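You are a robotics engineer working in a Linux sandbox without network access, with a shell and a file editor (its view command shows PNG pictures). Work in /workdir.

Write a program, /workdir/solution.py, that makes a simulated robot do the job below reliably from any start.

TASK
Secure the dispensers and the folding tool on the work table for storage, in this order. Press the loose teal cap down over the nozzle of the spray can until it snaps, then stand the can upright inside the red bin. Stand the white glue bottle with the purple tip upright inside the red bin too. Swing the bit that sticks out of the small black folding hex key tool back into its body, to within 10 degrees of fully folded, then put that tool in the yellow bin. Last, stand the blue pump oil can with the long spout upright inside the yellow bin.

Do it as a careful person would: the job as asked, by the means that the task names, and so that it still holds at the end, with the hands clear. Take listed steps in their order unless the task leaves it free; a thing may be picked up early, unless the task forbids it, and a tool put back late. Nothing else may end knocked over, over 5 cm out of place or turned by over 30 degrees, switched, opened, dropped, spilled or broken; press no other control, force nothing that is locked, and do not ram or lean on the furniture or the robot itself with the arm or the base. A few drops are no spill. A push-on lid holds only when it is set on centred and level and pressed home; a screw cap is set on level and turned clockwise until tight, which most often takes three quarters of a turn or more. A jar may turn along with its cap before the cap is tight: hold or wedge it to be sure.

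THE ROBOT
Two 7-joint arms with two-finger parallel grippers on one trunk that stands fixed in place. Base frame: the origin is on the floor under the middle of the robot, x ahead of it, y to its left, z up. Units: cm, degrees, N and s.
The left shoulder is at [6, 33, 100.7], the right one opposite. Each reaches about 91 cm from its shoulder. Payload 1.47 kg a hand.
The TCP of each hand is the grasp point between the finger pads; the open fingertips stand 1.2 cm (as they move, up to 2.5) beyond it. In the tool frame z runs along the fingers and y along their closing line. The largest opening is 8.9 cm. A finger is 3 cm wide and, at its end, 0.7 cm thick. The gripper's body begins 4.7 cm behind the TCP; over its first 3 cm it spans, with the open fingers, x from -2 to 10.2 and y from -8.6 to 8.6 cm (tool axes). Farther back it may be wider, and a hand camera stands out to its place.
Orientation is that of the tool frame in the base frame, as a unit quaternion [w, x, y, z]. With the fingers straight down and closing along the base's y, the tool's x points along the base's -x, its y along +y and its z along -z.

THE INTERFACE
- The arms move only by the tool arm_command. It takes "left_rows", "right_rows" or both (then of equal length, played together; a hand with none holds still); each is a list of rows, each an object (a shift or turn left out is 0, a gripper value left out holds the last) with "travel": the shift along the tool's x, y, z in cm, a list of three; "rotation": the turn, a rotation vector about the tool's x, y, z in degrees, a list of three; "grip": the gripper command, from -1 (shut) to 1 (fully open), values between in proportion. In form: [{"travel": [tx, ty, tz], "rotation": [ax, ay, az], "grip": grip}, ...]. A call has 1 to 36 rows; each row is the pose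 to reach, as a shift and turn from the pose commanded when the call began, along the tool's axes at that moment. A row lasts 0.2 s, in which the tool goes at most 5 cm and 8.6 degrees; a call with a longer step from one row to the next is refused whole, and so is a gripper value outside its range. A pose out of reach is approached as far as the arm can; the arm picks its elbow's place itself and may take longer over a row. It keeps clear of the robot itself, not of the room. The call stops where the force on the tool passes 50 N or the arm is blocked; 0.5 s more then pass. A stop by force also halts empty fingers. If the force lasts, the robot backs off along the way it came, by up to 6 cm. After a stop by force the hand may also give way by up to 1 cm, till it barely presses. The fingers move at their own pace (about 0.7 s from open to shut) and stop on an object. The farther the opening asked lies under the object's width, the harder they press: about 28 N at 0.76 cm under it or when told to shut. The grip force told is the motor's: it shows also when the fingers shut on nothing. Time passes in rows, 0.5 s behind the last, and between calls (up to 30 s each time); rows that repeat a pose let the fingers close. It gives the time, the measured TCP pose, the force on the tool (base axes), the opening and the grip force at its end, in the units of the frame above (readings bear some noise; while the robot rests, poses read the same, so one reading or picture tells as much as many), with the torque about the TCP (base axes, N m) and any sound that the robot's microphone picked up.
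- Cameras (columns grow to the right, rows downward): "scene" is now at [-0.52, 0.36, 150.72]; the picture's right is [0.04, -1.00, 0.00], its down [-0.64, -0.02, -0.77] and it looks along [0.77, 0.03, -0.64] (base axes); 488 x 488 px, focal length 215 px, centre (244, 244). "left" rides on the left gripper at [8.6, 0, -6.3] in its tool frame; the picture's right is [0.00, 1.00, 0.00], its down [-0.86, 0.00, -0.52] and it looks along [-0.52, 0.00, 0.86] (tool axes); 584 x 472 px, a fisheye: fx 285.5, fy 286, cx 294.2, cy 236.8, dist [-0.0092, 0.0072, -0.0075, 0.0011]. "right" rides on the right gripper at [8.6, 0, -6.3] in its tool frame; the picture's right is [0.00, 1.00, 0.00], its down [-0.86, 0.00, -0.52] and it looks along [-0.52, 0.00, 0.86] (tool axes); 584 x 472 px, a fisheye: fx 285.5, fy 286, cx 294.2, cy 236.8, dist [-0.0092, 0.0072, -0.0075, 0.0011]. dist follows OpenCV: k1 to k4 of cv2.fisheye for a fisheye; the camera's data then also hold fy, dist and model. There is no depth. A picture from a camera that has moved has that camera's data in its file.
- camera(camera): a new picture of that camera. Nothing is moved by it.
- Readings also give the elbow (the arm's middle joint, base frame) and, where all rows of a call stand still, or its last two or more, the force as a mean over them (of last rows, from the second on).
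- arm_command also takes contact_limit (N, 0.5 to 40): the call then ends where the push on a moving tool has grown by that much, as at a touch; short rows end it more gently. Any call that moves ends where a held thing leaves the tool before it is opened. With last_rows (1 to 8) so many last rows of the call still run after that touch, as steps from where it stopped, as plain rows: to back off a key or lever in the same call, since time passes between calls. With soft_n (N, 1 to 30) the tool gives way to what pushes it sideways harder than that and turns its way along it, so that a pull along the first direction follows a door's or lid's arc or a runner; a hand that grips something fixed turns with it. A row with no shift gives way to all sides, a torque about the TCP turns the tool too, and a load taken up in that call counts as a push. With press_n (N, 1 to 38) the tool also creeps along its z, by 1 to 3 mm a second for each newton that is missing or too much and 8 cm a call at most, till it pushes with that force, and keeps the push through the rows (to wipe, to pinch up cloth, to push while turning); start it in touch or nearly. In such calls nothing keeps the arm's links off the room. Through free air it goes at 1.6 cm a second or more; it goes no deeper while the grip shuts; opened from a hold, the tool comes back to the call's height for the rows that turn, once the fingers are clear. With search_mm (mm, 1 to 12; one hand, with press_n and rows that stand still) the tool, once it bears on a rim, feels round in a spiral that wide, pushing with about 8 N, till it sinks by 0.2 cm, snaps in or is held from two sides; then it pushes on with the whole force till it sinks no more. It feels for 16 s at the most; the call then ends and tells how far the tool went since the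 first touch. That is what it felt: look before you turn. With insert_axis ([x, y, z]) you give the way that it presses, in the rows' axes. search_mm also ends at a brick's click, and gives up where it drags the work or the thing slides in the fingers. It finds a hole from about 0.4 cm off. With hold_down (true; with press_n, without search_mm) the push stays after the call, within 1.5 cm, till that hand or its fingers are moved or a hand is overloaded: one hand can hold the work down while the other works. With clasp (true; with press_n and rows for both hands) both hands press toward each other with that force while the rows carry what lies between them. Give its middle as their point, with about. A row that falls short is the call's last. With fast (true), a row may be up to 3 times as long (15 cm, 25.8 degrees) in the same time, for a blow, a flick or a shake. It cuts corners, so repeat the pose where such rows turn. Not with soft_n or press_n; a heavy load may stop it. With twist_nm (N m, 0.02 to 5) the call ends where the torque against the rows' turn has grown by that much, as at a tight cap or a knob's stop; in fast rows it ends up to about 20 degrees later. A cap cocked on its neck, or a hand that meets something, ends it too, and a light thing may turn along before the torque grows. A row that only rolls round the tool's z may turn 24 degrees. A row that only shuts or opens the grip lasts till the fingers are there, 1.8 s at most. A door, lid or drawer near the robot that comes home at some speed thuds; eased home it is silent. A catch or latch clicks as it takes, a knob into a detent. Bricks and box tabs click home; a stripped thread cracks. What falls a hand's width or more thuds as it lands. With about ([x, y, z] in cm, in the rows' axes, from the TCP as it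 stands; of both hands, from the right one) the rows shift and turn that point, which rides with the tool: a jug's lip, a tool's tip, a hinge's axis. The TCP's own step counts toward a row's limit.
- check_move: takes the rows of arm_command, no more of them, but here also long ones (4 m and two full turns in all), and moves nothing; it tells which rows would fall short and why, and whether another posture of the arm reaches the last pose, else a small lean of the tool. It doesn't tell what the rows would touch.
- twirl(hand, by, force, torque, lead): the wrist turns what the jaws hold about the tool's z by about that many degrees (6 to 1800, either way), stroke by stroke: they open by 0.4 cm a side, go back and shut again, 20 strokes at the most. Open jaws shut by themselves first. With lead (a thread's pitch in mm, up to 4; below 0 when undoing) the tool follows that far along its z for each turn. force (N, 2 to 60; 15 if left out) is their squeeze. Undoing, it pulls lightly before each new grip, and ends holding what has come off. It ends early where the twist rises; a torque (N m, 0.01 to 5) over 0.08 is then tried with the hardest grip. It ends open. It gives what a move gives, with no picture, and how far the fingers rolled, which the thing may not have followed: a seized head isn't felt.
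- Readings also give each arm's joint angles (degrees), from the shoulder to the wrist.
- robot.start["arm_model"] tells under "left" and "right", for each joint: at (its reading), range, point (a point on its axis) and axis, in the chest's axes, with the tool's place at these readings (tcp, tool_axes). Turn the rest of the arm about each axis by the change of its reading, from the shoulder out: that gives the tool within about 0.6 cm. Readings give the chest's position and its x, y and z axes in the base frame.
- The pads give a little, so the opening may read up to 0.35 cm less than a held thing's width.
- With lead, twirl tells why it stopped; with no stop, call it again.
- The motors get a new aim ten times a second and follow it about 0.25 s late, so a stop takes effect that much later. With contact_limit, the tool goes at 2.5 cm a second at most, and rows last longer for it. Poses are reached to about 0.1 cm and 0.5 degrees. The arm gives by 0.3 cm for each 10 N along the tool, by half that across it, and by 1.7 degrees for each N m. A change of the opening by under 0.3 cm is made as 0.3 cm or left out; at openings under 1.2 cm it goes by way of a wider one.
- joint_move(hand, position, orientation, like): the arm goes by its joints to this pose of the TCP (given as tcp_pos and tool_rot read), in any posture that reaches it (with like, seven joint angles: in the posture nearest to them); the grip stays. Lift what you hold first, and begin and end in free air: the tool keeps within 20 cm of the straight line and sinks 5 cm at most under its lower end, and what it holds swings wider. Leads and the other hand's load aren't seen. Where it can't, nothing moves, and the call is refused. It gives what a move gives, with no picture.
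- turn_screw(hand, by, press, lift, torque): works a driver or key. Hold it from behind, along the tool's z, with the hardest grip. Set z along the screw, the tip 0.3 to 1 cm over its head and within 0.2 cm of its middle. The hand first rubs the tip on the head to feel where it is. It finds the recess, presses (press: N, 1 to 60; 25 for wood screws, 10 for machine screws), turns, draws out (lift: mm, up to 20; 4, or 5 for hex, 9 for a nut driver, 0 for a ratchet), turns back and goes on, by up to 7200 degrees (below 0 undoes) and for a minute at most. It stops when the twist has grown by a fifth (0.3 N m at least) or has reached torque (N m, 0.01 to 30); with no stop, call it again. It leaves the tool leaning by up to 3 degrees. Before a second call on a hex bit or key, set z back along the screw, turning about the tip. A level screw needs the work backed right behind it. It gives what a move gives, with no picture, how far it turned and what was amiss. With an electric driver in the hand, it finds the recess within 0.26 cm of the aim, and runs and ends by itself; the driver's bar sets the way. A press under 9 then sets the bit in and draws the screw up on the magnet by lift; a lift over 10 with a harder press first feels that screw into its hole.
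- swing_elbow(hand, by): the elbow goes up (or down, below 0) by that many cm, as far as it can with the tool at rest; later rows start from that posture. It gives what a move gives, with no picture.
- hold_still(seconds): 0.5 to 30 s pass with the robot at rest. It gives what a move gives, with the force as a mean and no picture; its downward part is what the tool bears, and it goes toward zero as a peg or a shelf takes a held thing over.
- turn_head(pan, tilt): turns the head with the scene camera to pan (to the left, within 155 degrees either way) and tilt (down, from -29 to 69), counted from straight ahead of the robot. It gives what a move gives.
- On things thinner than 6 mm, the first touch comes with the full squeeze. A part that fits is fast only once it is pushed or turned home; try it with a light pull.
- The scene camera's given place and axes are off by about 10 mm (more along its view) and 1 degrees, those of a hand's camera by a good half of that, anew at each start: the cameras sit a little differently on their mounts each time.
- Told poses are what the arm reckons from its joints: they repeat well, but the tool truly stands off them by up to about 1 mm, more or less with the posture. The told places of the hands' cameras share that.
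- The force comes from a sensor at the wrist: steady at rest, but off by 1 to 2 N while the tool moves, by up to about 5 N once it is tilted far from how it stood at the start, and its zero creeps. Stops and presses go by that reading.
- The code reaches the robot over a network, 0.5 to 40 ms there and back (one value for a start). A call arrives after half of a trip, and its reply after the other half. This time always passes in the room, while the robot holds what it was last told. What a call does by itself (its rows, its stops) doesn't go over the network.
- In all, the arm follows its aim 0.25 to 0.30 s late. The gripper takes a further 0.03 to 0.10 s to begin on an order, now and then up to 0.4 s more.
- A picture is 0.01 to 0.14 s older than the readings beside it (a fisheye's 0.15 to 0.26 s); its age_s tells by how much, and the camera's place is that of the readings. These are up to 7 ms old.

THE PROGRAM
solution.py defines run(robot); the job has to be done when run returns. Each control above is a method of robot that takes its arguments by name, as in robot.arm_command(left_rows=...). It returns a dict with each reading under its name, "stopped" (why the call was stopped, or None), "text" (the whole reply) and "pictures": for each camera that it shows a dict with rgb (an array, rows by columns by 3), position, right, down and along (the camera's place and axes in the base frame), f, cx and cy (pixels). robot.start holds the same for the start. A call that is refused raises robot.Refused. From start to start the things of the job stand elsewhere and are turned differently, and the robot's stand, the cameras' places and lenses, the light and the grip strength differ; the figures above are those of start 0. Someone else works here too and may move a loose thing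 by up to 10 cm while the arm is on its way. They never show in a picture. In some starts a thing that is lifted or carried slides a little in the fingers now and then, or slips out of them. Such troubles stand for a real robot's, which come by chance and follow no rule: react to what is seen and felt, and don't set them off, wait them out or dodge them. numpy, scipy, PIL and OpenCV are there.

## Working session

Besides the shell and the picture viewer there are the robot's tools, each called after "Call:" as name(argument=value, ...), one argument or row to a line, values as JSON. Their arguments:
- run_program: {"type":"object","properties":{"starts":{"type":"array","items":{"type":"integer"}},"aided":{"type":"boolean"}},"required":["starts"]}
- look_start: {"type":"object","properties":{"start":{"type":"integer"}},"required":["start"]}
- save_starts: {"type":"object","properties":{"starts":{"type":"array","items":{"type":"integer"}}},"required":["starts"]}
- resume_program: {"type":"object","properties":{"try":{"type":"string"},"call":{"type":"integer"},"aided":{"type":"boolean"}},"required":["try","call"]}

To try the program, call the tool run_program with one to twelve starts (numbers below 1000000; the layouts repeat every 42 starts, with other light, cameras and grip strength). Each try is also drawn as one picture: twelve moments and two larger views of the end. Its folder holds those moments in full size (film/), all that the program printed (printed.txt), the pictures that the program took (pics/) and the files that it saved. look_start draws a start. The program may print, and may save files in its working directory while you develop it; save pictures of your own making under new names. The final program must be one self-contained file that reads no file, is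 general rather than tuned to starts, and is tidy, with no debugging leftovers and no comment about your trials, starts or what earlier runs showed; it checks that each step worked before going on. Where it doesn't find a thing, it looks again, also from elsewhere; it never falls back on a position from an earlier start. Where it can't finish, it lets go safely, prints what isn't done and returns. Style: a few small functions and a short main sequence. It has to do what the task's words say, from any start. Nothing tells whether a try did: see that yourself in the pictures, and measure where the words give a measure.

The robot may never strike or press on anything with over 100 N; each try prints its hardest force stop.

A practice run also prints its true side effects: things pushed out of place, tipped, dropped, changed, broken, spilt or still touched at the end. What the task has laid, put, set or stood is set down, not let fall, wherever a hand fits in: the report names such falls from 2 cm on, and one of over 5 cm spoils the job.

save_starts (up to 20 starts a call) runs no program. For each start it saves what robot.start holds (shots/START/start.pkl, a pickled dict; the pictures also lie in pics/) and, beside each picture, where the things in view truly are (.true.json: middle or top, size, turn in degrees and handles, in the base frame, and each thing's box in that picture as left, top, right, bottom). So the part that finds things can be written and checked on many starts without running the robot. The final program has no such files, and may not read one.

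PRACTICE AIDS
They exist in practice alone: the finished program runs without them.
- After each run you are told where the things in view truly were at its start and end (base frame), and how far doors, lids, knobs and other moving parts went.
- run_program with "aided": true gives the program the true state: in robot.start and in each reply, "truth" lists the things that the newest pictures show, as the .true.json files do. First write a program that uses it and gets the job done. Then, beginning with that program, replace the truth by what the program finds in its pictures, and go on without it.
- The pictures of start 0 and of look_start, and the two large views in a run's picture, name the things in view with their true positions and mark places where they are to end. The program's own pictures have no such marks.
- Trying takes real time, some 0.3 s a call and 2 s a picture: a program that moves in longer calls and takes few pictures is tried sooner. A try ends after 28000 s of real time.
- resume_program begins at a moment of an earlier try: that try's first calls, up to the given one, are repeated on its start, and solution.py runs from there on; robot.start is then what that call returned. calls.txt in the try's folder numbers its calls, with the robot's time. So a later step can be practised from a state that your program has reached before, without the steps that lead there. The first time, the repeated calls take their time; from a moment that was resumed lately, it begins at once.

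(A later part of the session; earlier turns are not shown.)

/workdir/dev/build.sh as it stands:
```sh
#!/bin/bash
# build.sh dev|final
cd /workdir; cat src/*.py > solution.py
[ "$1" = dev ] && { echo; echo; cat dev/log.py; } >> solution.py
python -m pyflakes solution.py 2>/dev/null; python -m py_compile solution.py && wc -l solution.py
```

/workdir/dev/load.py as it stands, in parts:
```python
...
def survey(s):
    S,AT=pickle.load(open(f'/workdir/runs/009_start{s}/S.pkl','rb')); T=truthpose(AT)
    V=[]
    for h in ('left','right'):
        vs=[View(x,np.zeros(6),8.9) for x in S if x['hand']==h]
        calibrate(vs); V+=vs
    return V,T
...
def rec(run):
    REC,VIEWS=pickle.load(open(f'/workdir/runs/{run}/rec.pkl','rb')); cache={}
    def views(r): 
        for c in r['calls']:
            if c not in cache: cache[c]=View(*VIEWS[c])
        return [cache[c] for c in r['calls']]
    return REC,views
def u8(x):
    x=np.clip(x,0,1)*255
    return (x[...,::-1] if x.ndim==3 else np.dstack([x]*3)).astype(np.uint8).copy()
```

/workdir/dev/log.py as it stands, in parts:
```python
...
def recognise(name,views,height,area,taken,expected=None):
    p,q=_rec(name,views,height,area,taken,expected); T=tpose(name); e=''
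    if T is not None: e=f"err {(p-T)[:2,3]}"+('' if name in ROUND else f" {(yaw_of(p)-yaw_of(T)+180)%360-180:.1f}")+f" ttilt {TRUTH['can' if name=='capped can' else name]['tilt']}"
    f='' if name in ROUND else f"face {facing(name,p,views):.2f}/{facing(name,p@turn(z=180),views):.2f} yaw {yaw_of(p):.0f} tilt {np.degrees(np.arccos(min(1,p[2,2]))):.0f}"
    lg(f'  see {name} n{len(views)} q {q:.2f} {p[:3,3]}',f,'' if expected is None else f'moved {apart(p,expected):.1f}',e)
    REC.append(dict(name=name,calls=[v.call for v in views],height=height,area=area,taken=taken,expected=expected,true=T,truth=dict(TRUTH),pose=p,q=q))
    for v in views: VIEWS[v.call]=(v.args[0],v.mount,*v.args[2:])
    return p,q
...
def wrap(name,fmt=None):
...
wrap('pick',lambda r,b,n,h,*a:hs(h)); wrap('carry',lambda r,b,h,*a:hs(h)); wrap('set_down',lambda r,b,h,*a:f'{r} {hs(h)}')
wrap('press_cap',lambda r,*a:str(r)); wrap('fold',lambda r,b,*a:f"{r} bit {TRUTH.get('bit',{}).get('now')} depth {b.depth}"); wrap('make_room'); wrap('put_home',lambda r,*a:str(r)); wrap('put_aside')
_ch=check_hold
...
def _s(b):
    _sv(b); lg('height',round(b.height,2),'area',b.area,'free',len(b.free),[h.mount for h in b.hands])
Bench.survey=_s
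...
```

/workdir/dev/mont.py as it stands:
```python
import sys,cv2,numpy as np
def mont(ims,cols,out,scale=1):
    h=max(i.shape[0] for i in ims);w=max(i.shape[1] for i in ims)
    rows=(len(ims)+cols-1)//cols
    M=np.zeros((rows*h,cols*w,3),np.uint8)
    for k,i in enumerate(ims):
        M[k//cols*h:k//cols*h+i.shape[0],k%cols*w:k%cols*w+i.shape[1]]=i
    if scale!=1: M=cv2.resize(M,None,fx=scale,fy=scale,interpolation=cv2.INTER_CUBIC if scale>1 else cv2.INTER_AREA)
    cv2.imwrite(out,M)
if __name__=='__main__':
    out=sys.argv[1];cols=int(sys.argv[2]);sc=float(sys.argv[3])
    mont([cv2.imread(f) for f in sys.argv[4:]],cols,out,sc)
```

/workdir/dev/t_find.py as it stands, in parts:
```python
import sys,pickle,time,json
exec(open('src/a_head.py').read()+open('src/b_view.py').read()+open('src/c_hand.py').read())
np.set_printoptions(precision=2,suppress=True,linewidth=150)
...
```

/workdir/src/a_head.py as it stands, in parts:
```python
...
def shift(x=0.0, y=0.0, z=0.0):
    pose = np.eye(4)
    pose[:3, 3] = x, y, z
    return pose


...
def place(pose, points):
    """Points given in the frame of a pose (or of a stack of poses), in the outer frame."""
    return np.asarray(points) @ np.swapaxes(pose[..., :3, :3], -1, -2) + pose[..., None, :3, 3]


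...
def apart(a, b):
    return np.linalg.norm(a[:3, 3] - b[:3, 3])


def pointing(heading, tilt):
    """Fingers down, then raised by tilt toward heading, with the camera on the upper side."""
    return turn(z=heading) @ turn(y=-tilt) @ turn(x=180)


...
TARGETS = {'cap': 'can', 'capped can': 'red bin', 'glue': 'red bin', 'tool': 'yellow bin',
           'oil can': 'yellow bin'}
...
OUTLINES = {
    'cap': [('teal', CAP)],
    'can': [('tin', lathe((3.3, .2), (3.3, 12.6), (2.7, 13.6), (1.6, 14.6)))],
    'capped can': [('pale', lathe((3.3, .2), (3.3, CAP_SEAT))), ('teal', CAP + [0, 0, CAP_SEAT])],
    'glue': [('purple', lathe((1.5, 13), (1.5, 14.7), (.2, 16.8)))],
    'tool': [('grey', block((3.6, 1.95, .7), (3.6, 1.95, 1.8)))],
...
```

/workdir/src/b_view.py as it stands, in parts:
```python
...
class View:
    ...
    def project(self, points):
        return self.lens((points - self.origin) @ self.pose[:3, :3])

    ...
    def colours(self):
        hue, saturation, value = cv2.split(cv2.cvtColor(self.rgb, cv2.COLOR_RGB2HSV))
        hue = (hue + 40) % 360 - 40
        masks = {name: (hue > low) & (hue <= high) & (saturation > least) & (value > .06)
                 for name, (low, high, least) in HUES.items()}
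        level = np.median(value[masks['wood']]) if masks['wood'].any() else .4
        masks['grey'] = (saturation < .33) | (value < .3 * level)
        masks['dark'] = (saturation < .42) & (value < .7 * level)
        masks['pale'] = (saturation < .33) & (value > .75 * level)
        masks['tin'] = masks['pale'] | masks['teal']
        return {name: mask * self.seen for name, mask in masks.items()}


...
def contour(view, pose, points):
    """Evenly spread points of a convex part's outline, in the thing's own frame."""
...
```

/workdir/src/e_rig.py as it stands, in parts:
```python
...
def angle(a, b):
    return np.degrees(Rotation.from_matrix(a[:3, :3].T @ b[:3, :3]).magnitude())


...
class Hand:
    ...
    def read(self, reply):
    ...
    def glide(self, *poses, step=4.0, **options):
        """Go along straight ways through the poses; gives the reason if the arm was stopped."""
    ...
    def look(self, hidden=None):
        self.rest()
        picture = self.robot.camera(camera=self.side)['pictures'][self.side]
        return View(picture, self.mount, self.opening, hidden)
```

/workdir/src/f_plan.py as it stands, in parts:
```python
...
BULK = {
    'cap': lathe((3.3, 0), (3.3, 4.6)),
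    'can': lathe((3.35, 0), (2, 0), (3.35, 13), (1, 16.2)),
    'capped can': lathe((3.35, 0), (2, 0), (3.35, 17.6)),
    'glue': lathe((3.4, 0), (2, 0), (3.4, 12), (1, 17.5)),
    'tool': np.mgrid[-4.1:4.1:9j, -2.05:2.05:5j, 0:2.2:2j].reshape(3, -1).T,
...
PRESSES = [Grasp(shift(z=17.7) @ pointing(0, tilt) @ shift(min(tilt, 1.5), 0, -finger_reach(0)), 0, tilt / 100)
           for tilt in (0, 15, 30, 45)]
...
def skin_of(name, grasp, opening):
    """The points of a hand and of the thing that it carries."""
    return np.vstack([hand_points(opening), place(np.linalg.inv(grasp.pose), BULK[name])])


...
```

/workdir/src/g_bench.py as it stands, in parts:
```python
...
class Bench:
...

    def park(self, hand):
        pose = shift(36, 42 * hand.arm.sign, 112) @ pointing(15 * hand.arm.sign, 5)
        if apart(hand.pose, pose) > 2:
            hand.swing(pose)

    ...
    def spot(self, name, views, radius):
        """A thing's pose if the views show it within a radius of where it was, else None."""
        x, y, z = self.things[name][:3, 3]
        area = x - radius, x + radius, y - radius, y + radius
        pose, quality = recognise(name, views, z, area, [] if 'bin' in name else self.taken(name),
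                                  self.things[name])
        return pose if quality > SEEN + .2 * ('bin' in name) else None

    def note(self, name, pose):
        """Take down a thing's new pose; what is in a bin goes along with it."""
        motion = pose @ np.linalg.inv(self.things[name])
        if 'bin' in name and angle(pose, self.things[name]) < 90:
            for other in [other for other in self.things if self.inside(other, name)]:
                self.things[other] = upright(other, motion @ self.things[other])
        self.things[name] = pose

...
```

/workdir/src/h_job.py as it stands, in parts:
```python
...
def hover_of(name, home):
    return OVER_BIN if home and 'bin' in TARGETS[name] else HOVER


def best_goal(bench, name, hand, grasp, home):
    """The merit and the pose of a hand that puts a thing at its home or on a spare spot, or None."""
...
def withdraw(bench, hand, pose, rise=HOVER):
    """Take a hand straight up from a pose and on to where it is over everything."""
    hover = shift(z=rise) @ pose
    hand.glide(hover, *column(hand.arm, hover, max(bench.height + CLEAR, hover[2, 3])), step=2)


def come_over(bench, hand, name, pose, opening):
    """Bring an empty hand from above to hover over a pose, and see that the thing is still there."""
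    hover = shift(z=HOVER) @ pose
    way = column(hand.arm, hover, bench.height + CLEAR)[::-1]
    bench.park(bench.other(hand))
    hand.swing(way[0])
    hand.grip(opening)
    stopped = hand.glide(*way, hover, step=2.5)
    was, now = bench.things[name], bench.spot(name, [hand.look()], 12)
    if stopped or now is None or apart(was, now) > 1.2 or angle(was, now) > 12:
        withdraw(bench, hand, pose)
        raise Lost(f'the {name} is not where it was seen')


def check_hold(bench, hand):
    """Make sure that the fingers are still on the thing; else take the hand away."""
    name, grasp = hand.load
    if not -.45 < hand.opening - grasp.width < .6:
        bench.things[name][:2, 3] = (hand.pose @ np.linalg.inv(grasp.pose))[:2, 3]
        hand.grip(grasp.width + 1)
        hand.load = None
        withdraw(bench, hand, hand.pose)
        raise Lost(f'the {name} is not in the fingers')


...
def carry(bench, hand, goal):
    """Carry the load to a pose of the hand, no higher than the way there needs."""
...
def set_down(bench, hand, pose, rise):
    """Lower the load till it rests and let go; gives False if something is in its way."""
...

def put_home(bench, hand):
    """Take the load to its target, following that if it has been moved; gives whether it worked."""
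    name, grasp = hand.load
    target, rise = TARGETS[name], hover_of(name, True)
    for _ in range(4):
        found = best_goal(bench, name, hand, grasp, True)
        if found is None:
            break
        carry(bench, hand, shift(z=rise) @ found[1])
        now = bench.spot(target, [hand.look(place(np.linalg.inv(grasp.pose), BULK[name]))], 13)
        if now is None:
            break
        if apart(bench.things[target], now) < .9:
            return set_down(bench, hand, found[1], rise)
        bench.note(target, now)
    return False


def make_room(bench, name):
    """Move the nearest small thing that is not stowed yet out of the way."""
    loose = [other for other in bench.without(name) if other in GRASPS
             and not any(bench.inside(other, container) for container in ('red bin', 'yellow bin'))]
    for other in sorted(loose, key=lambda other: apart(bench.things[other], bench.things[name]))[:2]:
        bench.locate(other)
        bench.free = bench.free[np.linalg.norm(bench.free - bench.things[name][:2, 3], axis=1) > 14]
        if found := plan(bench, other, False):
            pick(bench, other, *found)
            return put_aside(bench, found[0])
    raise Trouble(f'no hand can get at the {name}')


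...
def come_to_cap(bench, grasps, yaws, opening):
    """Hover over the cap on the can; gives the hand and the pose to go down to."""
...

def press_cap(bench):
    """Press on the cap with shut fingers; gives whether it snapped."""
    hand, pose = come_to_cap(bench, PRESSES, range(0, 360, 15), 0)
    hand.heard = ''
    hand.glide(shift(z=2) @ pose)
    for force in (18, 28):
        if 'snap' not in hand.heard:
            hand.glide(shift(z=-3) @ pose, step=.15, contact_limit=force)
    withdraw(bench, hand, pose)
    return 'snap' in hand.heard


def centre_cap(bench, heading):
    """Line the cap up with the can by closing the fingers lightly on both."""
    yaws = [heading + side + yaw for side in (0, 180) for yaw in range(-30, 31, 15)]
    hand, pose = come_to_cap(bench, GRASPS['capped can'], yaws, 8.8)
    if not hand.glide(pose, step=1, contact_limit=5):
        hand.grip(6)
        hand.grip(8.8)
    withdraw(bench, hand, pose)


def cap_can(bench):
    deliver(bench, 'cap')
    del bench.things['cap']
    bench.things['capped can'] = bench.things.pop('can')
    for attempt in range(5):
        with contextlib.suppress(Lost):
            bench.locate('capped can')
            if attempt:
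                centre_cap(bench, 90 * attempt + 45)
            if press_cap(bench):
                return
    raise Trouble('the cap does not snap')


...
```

```bash
cd /workdir; python dev/dg.py 018_start9 018_start27; cut -c1-170 runs/018_start1/log.txt | sed -n 8,48p; echo; cut -c1-150 runs/018_start2/log.txt | sed -n 8,22p
```

```text
== 018_start27
[43 45s] height 71.61 area (np.float64(26.0), np.float64(81.0), np.float64(-64.0), 70) free 333 
[67 84s] see can n1 q 0.29 [32.14 13.85 71.61] moved 0.1 err [0.04 -0.15]
[67 84s] put_home False (0s)
[221 340s] fold True bit 0.0 depth [0.11 0.03 1.86] (1s)
[275 432s] see oil can n2 q 0.74 [49.1 9.97 71.61] face 0.65/0.03 yaw -89 moved 1.0 err [0. 0.07] 1.1
[297 476s] real 885
   cap l[2] 1.0; cap r[0] 2.2; capped can l[2] 3.0; glue r[0] 3.0; tool l[4] 3.0; oil can NONE; oil can > r[0] 3.0; oil can l[3] 3.0
== 018_start9
[43 52s] height 71.54 area (np.float64(46.0), np.float64(101.0), np.float64(-66.0), 70) free 246 
[190 298s] fold True bit 0.0 depth [0.07 -0. 2.02] (0s)
[265 425s] real 789
   cap l[1] 2.1; capped can l[0] 3.0; glue r[0] 2.1; tool l[5] 3.0; oil can NONE; oil can > r[0] 3.0; oil can l[3] 3.0
[43 50s] height 71.55 area (np.float64(46.0), np.float64(101.0), np.float64(-75.0), 70) free 308 [array([-0.25, -0.01, -0.15,  0.61, -0.35,  1.09]), array([-0.18,  0.3 , 
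[50 62s]   see can n2 q 0.54 [52.26  4.47 71.55]  moved 0.0 err [-0.04 -0.03] ttilt 0
[56 66s]   see cap n2 q 0.90 [51.99 17.99 71.55]  moved 0.0 err [-0.01 -0.01] ttilt 0
[56 66s] plan cap home=True left grasp [0] gap 2.5 (1s)
[61 76s]   see cap n1 q 0.45 [51.85 18.01 71.55]  moved 0.1 err [-0.15  0.01] ttilt 0
[63 80s]   hold cap l w 6.26 F [-0.1  0.1  0.8] z -0.0
[64 81s]   hold cap l w 6.26 F [0.  0.  0.1] z 3.0
[64 81s] pick l [51.94 17.97 77.52] w 6.26 F [0.  0.  0.1] q [  20   21   -2  125    1   34 -122] (0s)
[65 87s]   hold cap l w 6.26 F [ 0.2  0.2 -0.1] z 19.48
[65 87s] carry l [52.26  4.43 94.  ] w 6.26 F [ 0.2  0.2 -0.1] q [  25   15    8  102   -2   63 -146] (0s)
[67 88s]   see can n1 q 0.63 [52.63  4.65 71.55]  moved 0.4 err [0.33 0.15] ttilt 0
[69 92s]   hold cap l w 6.54 F [0.3 0.2 0.7] z 13.07
[70 93s]   !! arm_command None snap
[71 96s] set_down True l [52.25  4.52 98.49] w 7.49 F [0.1 0.  0. ] q [  24   14    9   97   -2   69 -147] (0s)
[71 96s] put_home True (0s)
[77 103s]   see capped can n2 q 0.72 [52.22  4.49 71.55]  moved 0.0 err [-0.08 -0.01] ttilt 0
[82 110s]   see capped can n1 q 0.78 [52.31  4.45 71.55]  moved 0.1 err [ 0.01 -0.05] ttilt 0
[86 122s] press_cap False (0s)
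[92 129s]   see capped can n2 q 0.71 [52.22  4.47 71.55]  moved 0.0 err [-0.08 -0.03] ttilt 0
[98 137s]   see capped can n1 q 0.74 [52.72  4.32 71.55]  moved 0.5 err [ 0.42 -0.18] ttilt 0
[108 154s]   see capped can n1 q 0.78 [52.35  4.45 71.55]  moved 0.1 err [ 0.05 -0.05] ttilt 0
[112 166s] press_cap False (0s)
[118 173s]   see capped can n2 q 0.71 [52.26  4.44 71.55]  moved 0.0 err [-0.04 -0.06] ttilt 0
[123 180s]   see capped can n1 q 0.52 [52.33  4.5  71.55]  moved 0.1 err [0.03 0.  ] ttilt 0
[132 197s]   see capped can n1 q 0.78 [52.4   4.39 71.55]  moved 0.2 err [ 0.   -0.01] ttilt 0
[136 209s] press_cap False (0s)
[142 216s]   see capped can n2 q 0.66 [52.32  4.36 71.55]  moved 0.1 err [-0.08 -0.04] ttilt 0
[148 224s]   see capped can n1 q 0.73 [52.82  4.22 71.55]  moved 0.5 err [ 0.42 -0.18] ttilt 0
[158 241s]   see capped can n1 q 0.78 [52.44  4.33 71.55]  moved 0.1 err [ 0.04 -0.07] ttilt 0
[162 253s] press_cap False (0s)
[168 259s]   see capped can n2 q 0.69 [52.31  4.34 71.55]  moved 0.0 err [-0.09 -0.06] ttilt 0
[173 267s]   see capped can n1 q 0.51 [52.39  4.38 71.55]  moved 0.1 err [-0.01 -0.02] ttilt 0
[182 284s]   see capped can n1 q 0.78 [52.42  4.35 71.55]  moved 0.1 err [ 0.02 -0.05] ttilt 0
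[186 295s] press_cap False (0s)
[187 298s] real 545

[43 52s] height 71.54 area (np.float64(50.0), np.float64(105.0), np.float64(-68.0), 70) free 288 [array([-0.28,  0.27, -0.99, -0.04,  0.1 , -0.79]), a
[50 66s]   see can n2 q 0.54 [55.96 13.08 71.54]  moved 0.0 err [-0.04 -0.02] ttilt 0
[56 70s]   see cap n2 q 0.86 [56.95 23.   71.54]  moved 0.0 err [-0.05 -0.  ] ttilt 0
[56 70s] plan cap home=True NONE (0s)
[56 70s] plan cap home=False NONE (0s)
[62 76s]   see can n2 q 0.54 [55.95 13.03 71.54]  moved 0.0 err [-0.05 -0.07] ttilt 0
[62 76s] plan can home=False left grasp [0] gap 2.0 (0s)
[67 84s]   see can n1 q 0.59 [57.26 13.81 71.54]  moved 1.5 err [1.26 0.71] ttilt 0
[68 87s] pick raised Lost('the can is not where it was seen')
[68 87s] make_room raised Lost('the can is not where it was seen')
[74 94s]   see can n2 q 0.51 [55.95 13.04 71.54]  moved 0.0 err [-0.05 -0.06] ttilt 0
[80 98s]   see cap n2 q 0.87 [56.98 23.   71.54]  moved 0.0 err [-0.02 -0.  ] ttilt 0
[80 98s] plan cap home=True NONE (0s)
[80 98s] plan cap home=False NONE (0s)
[86 104s]   see can n2 q 0.54 [55.97 13.06 71.54]  moved 0.0 err [-0.03 -0.04] ttilt 0
```

```bash
cd /workdir; cat > dev/show.py <<'E'
# show.py scale  run:index-or-call ...   : crops with the true (green) and the found (magenta) outline
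exec(open('/workdir/dev/load.py').read())
ims=[]
for a in sys.argv[1:]:
    run,call=a.split(':'); REC,views=rec(run)
    for r in [r for r in REC if r['calls'][-1]==int(call)]:
        for v in views(r)[:2]:
            T=r['true'] if r['true'] is not None else r['pose']; n=r['name']; zc={'tool':1,'cap':2}.get(n,8); c=v.project(place(T,[[0,0,zc]]))[0]
            h=int(285/np.linalg.norm(v.origin-place(T,[[0,0,zc]])[0])*(20 if 'bin' in n else 13 if n=='oil can' else 9)); k=400/(2*h)
            M=np.array([[k,0,200-k*c[0]],[0,k,200-k*c[1]]])
            im=cv2.warpAffine(u8(v.rgb*(.6+.4*v.seen[...,None])*1.3),M,(400,400),flags=cv2.INTER_CUBIC)
            mk=cv2.warpAffine(u8(v.masks[OUTLINES[n][0][0]]*.6+.2*v.seen),M,(400,400))
            for P,col in ((T,(0,255,0)),(r['pose'],(255,0,255))):
              for _,pts in OUTLINES[n]:
                for p in v.project(place(P,contour(v,P,pts)))[::2]:
                    for i in (im,mk): cv2.circle(i,tuple(int(a) for a in M@[*p,1]),1,col,-1)
            ims+=[im,mk]
mont(ims[:12],4,'/tmp/m.png')
E
python dev/show.py 018_start2:67 018_start27:67 018_start1:67 018_start1:98 018_start2:62
```

```text
(no output)
```

View /tmp/m.png

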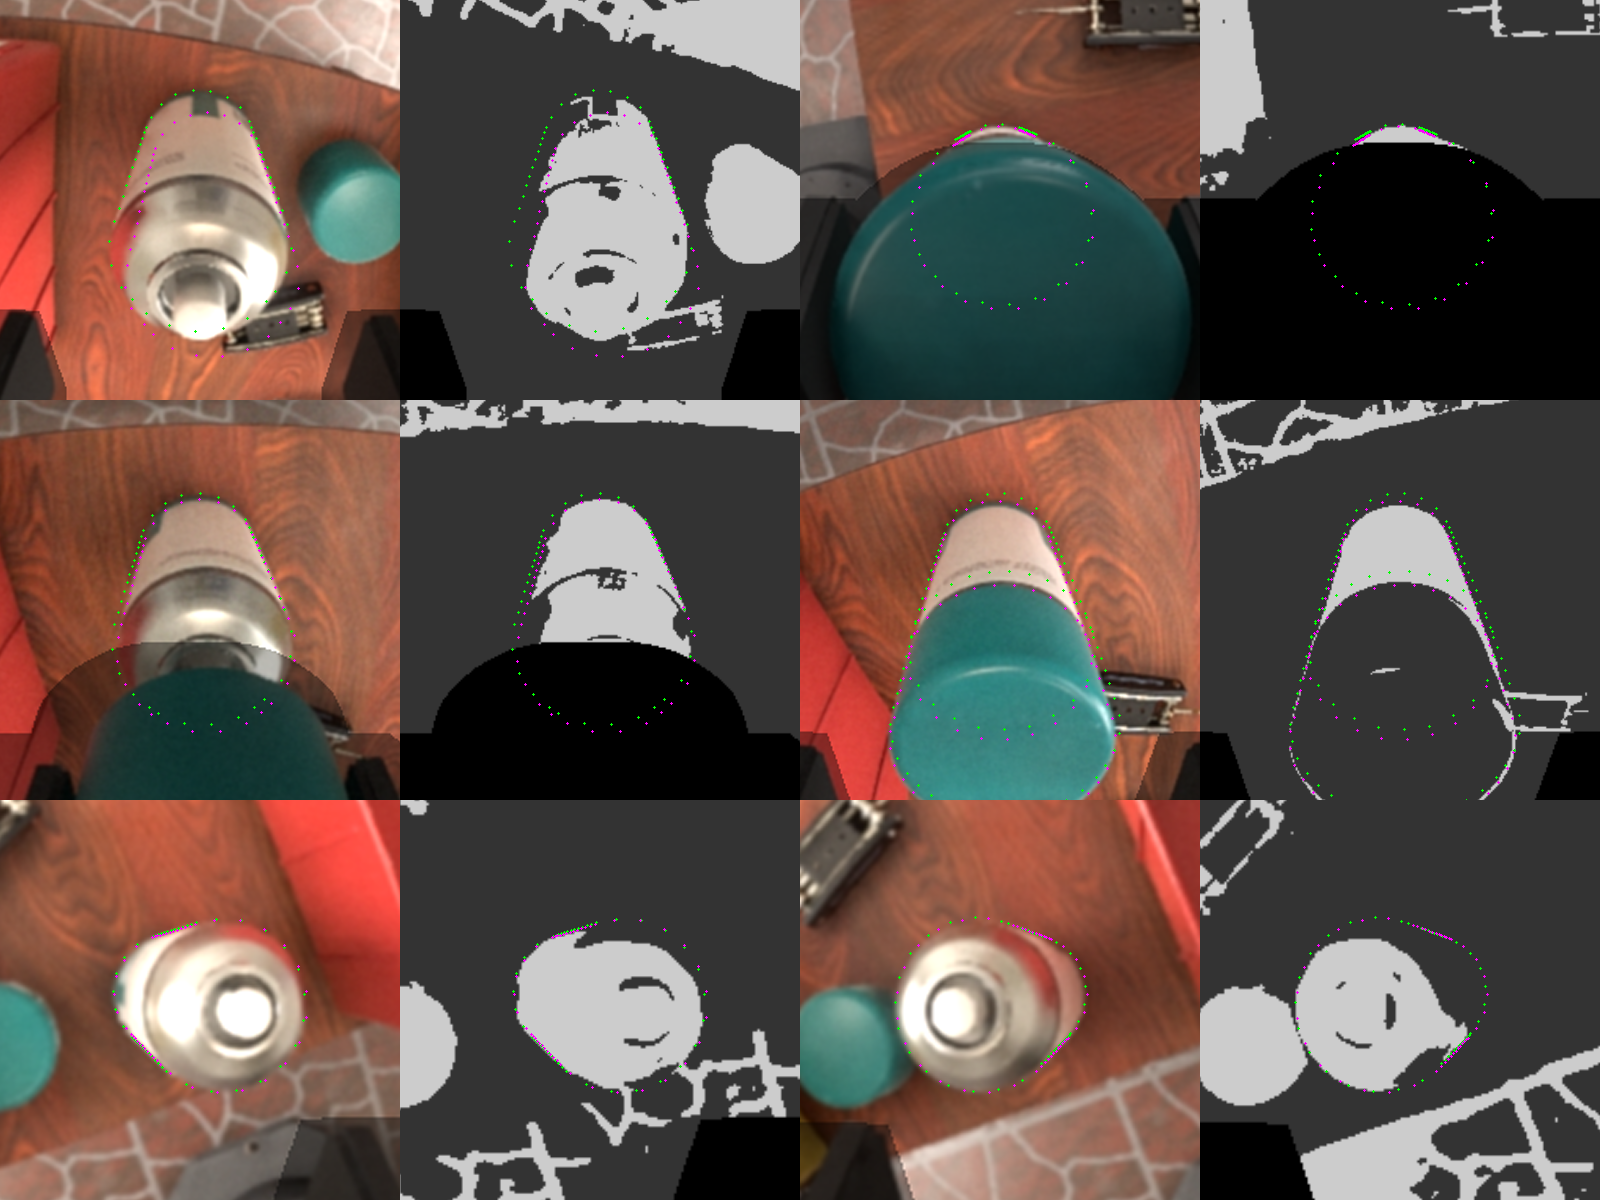

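```bash
cd /workdir; cat > /tmp/t2.py <<'E'
exec(open('/workdir/dev/load.py').read())
cases=[]
for run in ('018_start1','018_start2','018_start9','018_start27'):
    REC,views=rec(run); k=[r for r in REC if r['name']=='can'][:4]
    cases+=[(views(r),r['true'],r['area'],r['taken'],r['height']) for r in k]
    del REC
for s in (0,8,17,26,27,30):
    V,T=survey(s); cases.append((V,T['can'],(T['cap'][0,3]-5,T['cap'][0,3]+50,T['cap'][1,3]-91,70),[T[k] for k in ('oil can','glue','cap')],71.6))
def setmask(v,mode):
    hue,sat,val=cv2.split(cv2.cvtColor(v.rgb,cv2.COLOR_RGB2HSV)); w=v.masks['wood']>0
    lv=np.median(val[w]); ls=np.median(sat[w]); low=v.rgb.min(2); lb=np.median(low[w]); cold=(hue>100)&(hue<260)
    if mode==0: m=(sat<.33)&(val>.75*lv)|(v.masks['teal']>0)
    if mode==1: m=(sat<.42)&(val>.75*lv)|(v.masks['teal']>0)
    if mode==2: m=(sat<.72*ls)&(val>.6*lv)|(v.masks['teal']>0)
    if mode==3: m=(sat<.72*ls)
    if mode==4: m=(sat<.8*ls)|(v.masks['teal']>0)
    if mode==5: m=(v.rgb[...,1]>.62*v.rgb[...,0])
    if mode==6: r=v.rgb[...,1]/(v.rgb[...,0]+.01); m=r>1.25*np.median(r[w])
    v.masks['tin']=m*v.seen
for mode in range(7):
    o=[]
    for V,T,area,tk,h in cases:
        for v in V: setmask(v,mode)
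        p,q=recognise('can',V,h,area,tk); o.append(f'{np.hypot(*(p-T)[:2,3]):.1f}/{q*100:.0f}')
    print(mode,*o)
print([len(c[0]) for c in cases])
E
python /tmp/t2.py
```

```text
0 0.1/69 0.0/54 0.4/63 0.0/59 0.1/53 0.1/54 1.4/59 0.1/68 0.1/68 18.9/28 0.0/61 0.1/45 13.1/8 0.0/46 0.1/73 0.1/72 0.2/76 0.2/52 0.0/59 0.1/86
1 0.1/71 0.1/65 0.3/70 0.0/61 0.1/66 0.1/62 0.2/69 0.1/65 0.1/78 0.6/32 0.0/63 0.0/64 9.4/19 0.0/66 0.2/74 0.1/67 0.2/72 0.2/58 0.0/57 0.1/84
2 0.1/73 0.1/64 0.3/69 0.0/60 0.0/72 0.1/70 0.2/67 0.1/66 0.1/78 0.1/76 0.0/65 0.0/59 15.6/7 0.0/58 0.1/78 0.1/70 0.2/77 0.2/56 0.0/57 0.1/89
3 0.1/74 0.0/64 0.3/69 0.0/63 0.0/71 0.0/70 0.2/65 0.2/67 0.1/78 0.1/76 0.0/65 0.1/60 18.8/8 0.1/56 0.1/80 0.1/74 0.2/79 0.2/54 0.1/55 0.1/88
4 0.1/68 0.0/70 0.3/71 0.0/60 0.0/74 0.0/76 0.1/67 0.2/57 0.2/68 0.2/73 0.0/60 0.0/65 8.0/13 0.0/69 0.2/66 0.1/62 0.2/77 0.2/55 0.0/52 0.1/91
5 0.0/58 0.0/64 0.3/58 0.1/47 0.2/54 0.1/56 0.2/36 0.2/36 0.2/55 0.2/61 0.0/51 0.0/63 9.7/32 0.0/60 0.2/36 0.2/45 0.1/51 54.9/52 66.5/54 0.1/66
6 0.1/75 0.0/63 0.3/69 0.0/60 0.0/60 0.0/60 0.2/59 0.2/68 0.1/74 0.3/32 0.0/61 0.1/49 8.6/8 0.1/54 0.1/74 0.1/76 0.2/77 55.0/60 50.2/34 0.1/89
[10, 2, 1, 10, 2, 2, 1, 10, 2, 1, 10, 2, 1, 2, 10, 10, 10, 10, 10, 10]
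```

```bash
cd /workdir; grep -n camera runs/018_start9/calls.txt | awk '$1>170 && $1<195' | cut -c1-60; grep -n camera runs/018_start27/calls.txt | awk '$1>200 && $1<225'| cut -c1-60; ls runs/018_start9/pics | grep png | tr '\n' ' ' | cut -c450-900; ls runs/018_start27/pics | grep png | tr '\n' ' ' | cut -c600-1000; grep -B3 fold runs/018_start{9,27}/log.txt | cut -c1-120
```

```text
18:18 23.4 s camera
172:172 251.7 s camera
181:181 269.6 s camera
187:187 290.7 s camera
193:193 306.5 s camera
21:21 23.9 s camera
203:203 295.2 s camera
212:212 312.8 s camera
218:218 333.1 s camera
.png 153_right.png 156_right.png 159_right.png 165_right.png 172_right.png 180_right.png 183_right.png 187_left.png 191_left.png 194_left.png 197_left.png 203_left.png 213_right.png 220_right.png 227_left.png 235_left.png 238_left.png 241_left.png 245_left.png 249_right.png 252_right.png 257_right.png 272_left.png 275_left.png 278_left.png 281_left.png 287_left.png 293_left.png 301_left.png 304_left.png 
t.png 214_right.png 217_right.png 221_left.png 224_left.png 227_left.png 231_left.png 236_left.png 246_right.png 253_right.png 261_left.png 269_left.png 272_left.png 275_left.png 279_left.png 283_right.png 286_right.png 291_right.png 305_left.png 308_left.png 312_left.png 315_left.png 320_left.png 327_left.png 334_left.png 337_left.png 
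runs/018_start9/log.txt-[175 258s] pick l [66.03 18.27 77.54] w 4.12 F [ 0.   0.  -1.7] q [ 18  42  -2  88 -11  50 101] 
runs/018_start9/log.txt-[177 264s]   hold tool l w 4.09 F [ 0.1  0.1 -1.5] z 39.04
runs/018_start9/log.txt-[190 298s]   hold tool l w 4.09 F [-0.1 -0.1 -1.3] z 24.04
runs/018_start9/log.txt:[190 298s] fold True bit 0.0 depth [ 0.07 -0.    2.02] (0s)
--
runs/018_start27/log.txt-[206 301s] pick l [43.37 22.41 77.36] w 4.12 F [ 0.   0.3 -2. ] q [ 15   7   0 146  -1  27  11]
runs/018_start27/log.txt-[208 308s]   hold tool l w 4.12 F [ 0.8 -1.1 -1.7] z 39.18
runs/018_start27/log.txt-[221 340s]   hold tool l w 4.07 F [ 0.2  0.2 -2. ] z 24.16
runs/018_start27/log.txt:[221 340s] fold True bit 0.0 depth [0.11 0.03 1.86] (1s)
```

```bash
cd /workdir; python dev/mont.py /tmp/m.png 2 1.3 runs/018_start9/pics/{213,220}_right.png runs/018_start27/pics/{246,253}_right.png
```

```text
(no output)
```

View /tmp/m.png

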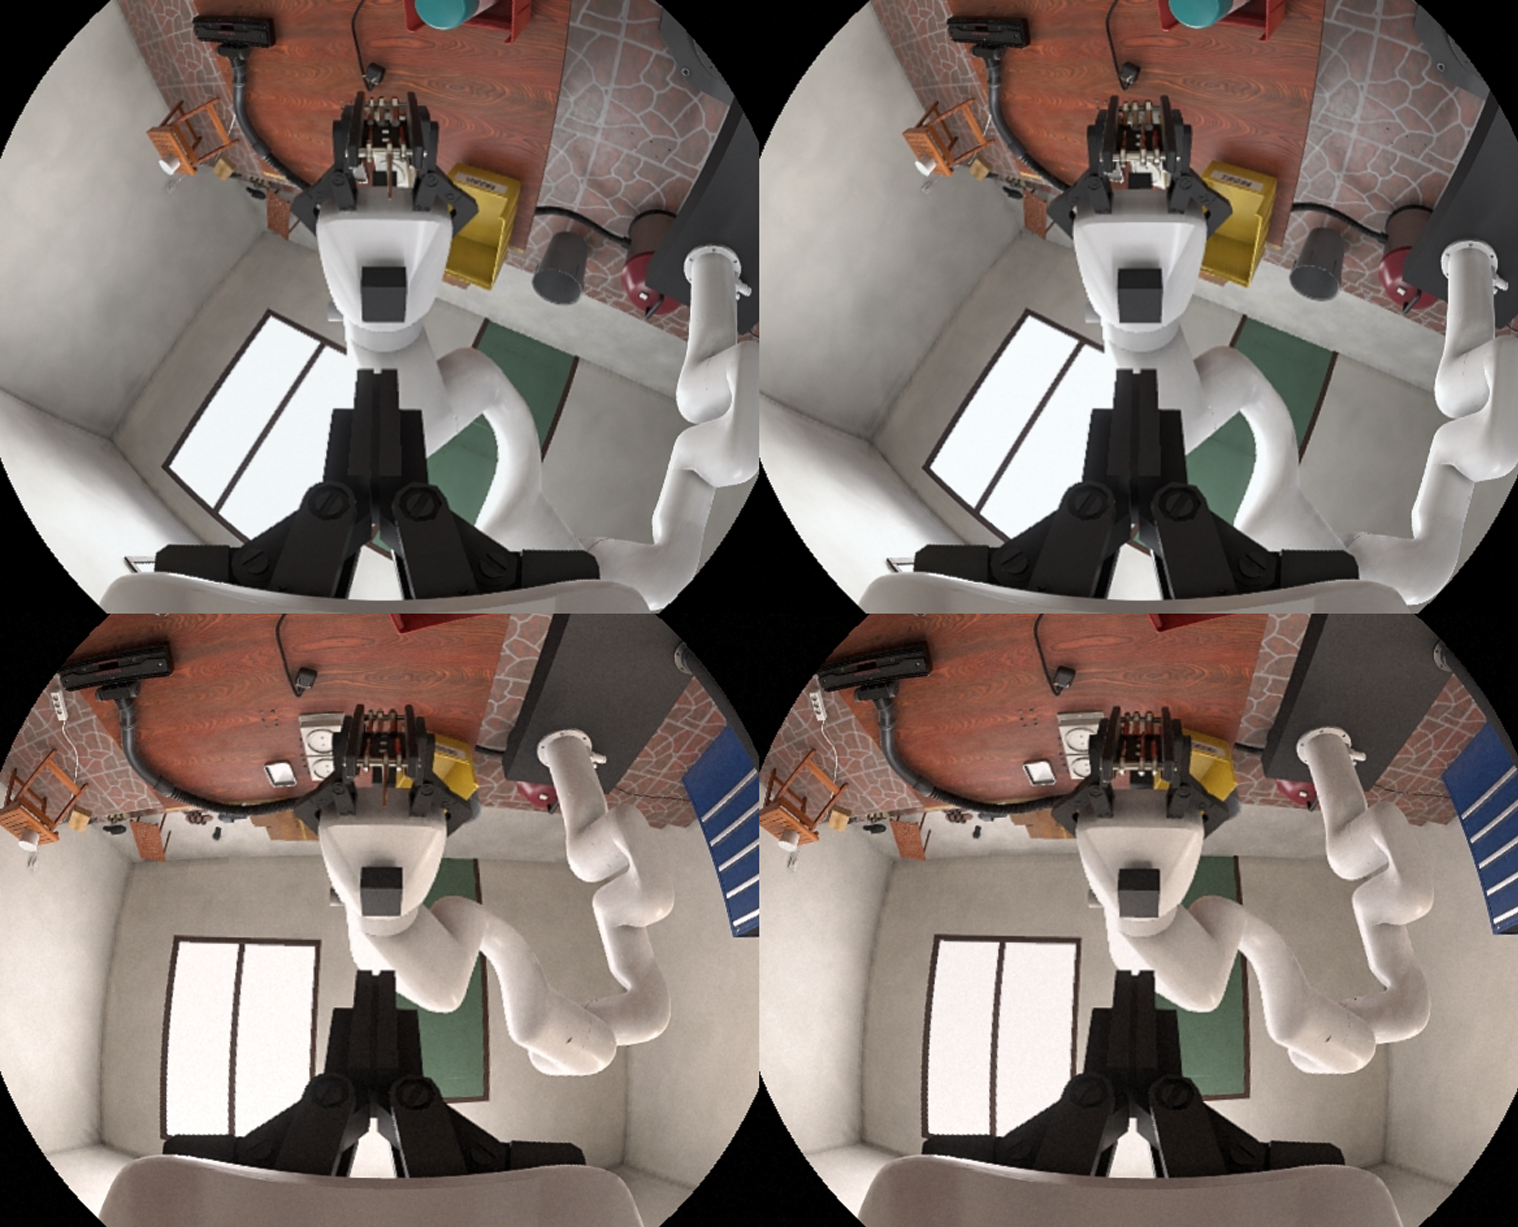

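```bash
cd /workdir; cat > dev/ed.py <<'E'
import sys
def sub(f,a,b):
    f='/workdir/src/'+f; s=open(f).read(); assert s.count(a)==1,(f,s.count(a),a); open(f,'w').write(s.replace(a,b))
def between(f,a,z,b):
    f='/workdir/src/'+f; s=open(f).read(); i=s.index(a); j=s.index(z,i+1) if z else len(s); open(f,'w').write(s[:i]+b+s[j:])
E
python - <<'E'
exec(open('/workdir/dev/ed.py').read())
between('b_view.py',"        level = np.median","        masks['tin']",'''        level, depth = (np.median(x[masks['wood']]) if masks['wood'].any() else .5 for x in (value, saturation))
        masks['grey'] = (saturation < .33) | (value < .3 * level)
        masks['dark'] = (saturation < .42) & (value < .7 * level)
        masks['pale'] = (saturation < .72 * depth) & (value > .6 * level)
''')
sub('h_job.py','apart(was, now) > 1.2 or angle(was, now) > 12','apart(was, now) > 1.8 or angle(was, now) > 12')
between('h_job.py','def put_home','def make_room','''def target_stays(bench, hand, hover):
    """Look past the load at its target, if need be also from farther back, and take down its place."""
    name, grasp = hand.load
    target, views = TARGETS[name], []
    back = shift(*-10 * np.cross(hover[:3, 1], [0, 0, -1]) + [0, 0, 5]) @ hover
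    for pose in hover, back:
        carry(bench, hand, pose)
        views.append(hand.look(place(np.linalg.inv(grasp.pose), BULK[name])))
        now = bench.spot(target, views, 13)
        if now is not None and apart(bench.things[target], now) < .9:
            return True
    if now is not None:
        bench.note(target, now)
    return False


def put_home(bench, hand):
    """Take the load to its target, following that if it has been moved; gives whether it worked."""
    name, grasp = hand.load
    rise = hover_of(name, True)
    for _ in range(3):
        found = best_goal(bench, name, hand, grasp, True)
        if found and target_stays(bench, hand, hover := shift(z=rise) @ found[1]):
            carry(bench, hand, hover)
            return set_down(bench, hand, found[1], rise)
    return False


''')
sub('h_job.py','''    name, grasp = hand.load
    skin = skin_of(name, grasp, grasp.width)
''','''    if apart(hand.pose, goal) < .5:
        return
    name, grasp = hand.load
    skin = skin_of(name, grasp, grasp.width)
''')
between('h_job.py','def press_cap','def centre_cap','''def press_cap(bench):
    """Press on the cap with shut fingers, and harder if no snap has been heard."""
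    hand, pose = come_to_cap(bench, PRESSES, range(0, 360, 15), 0)
    hand.glide(shift(z=2) @ pose)
    hand.glide(shift(z=-3) @ pose, step=.15, contact_limit=18)
    if not bench.heard('snap'):
        hand.glide(shift(z=-3) @ pose, step=.15, contact_limit=20)
    withdraw(bench, hand, pose)


''')
sub('h_job.py','''            if press_cap(bench):
                return''','''            press_cap(bench)
            if bench.heard('snap'):
                return''')
sub('g_bench.py','''    def park(self''','''    def heard(self, sound):
        return any(sound in hand.heard for hand in self.hands)

    def park(self''')
s=open('/workdir/dev/log.py').read()
s=s.replace("wrap('press_cap',lambda r,*a:str(r))","wrap('press_cap',lambda r,b:str(b.heard('snap')))").replace("'area',b.area,","'area',np.array(b.area),")
open('/workdir/dev/log.py','w').write(s)
E
python - <<'E'
exec(open('/workdir/dev/x.py').read())
h=pointing(30,20); print(np.cross(h[:3,1],[0,0,-1]), h[:3,0])
E
dev/build.sh dev
```

```text
[0.87 0.5  0.  ] [0.81 0.47 0.34]
1245 solution.py
```

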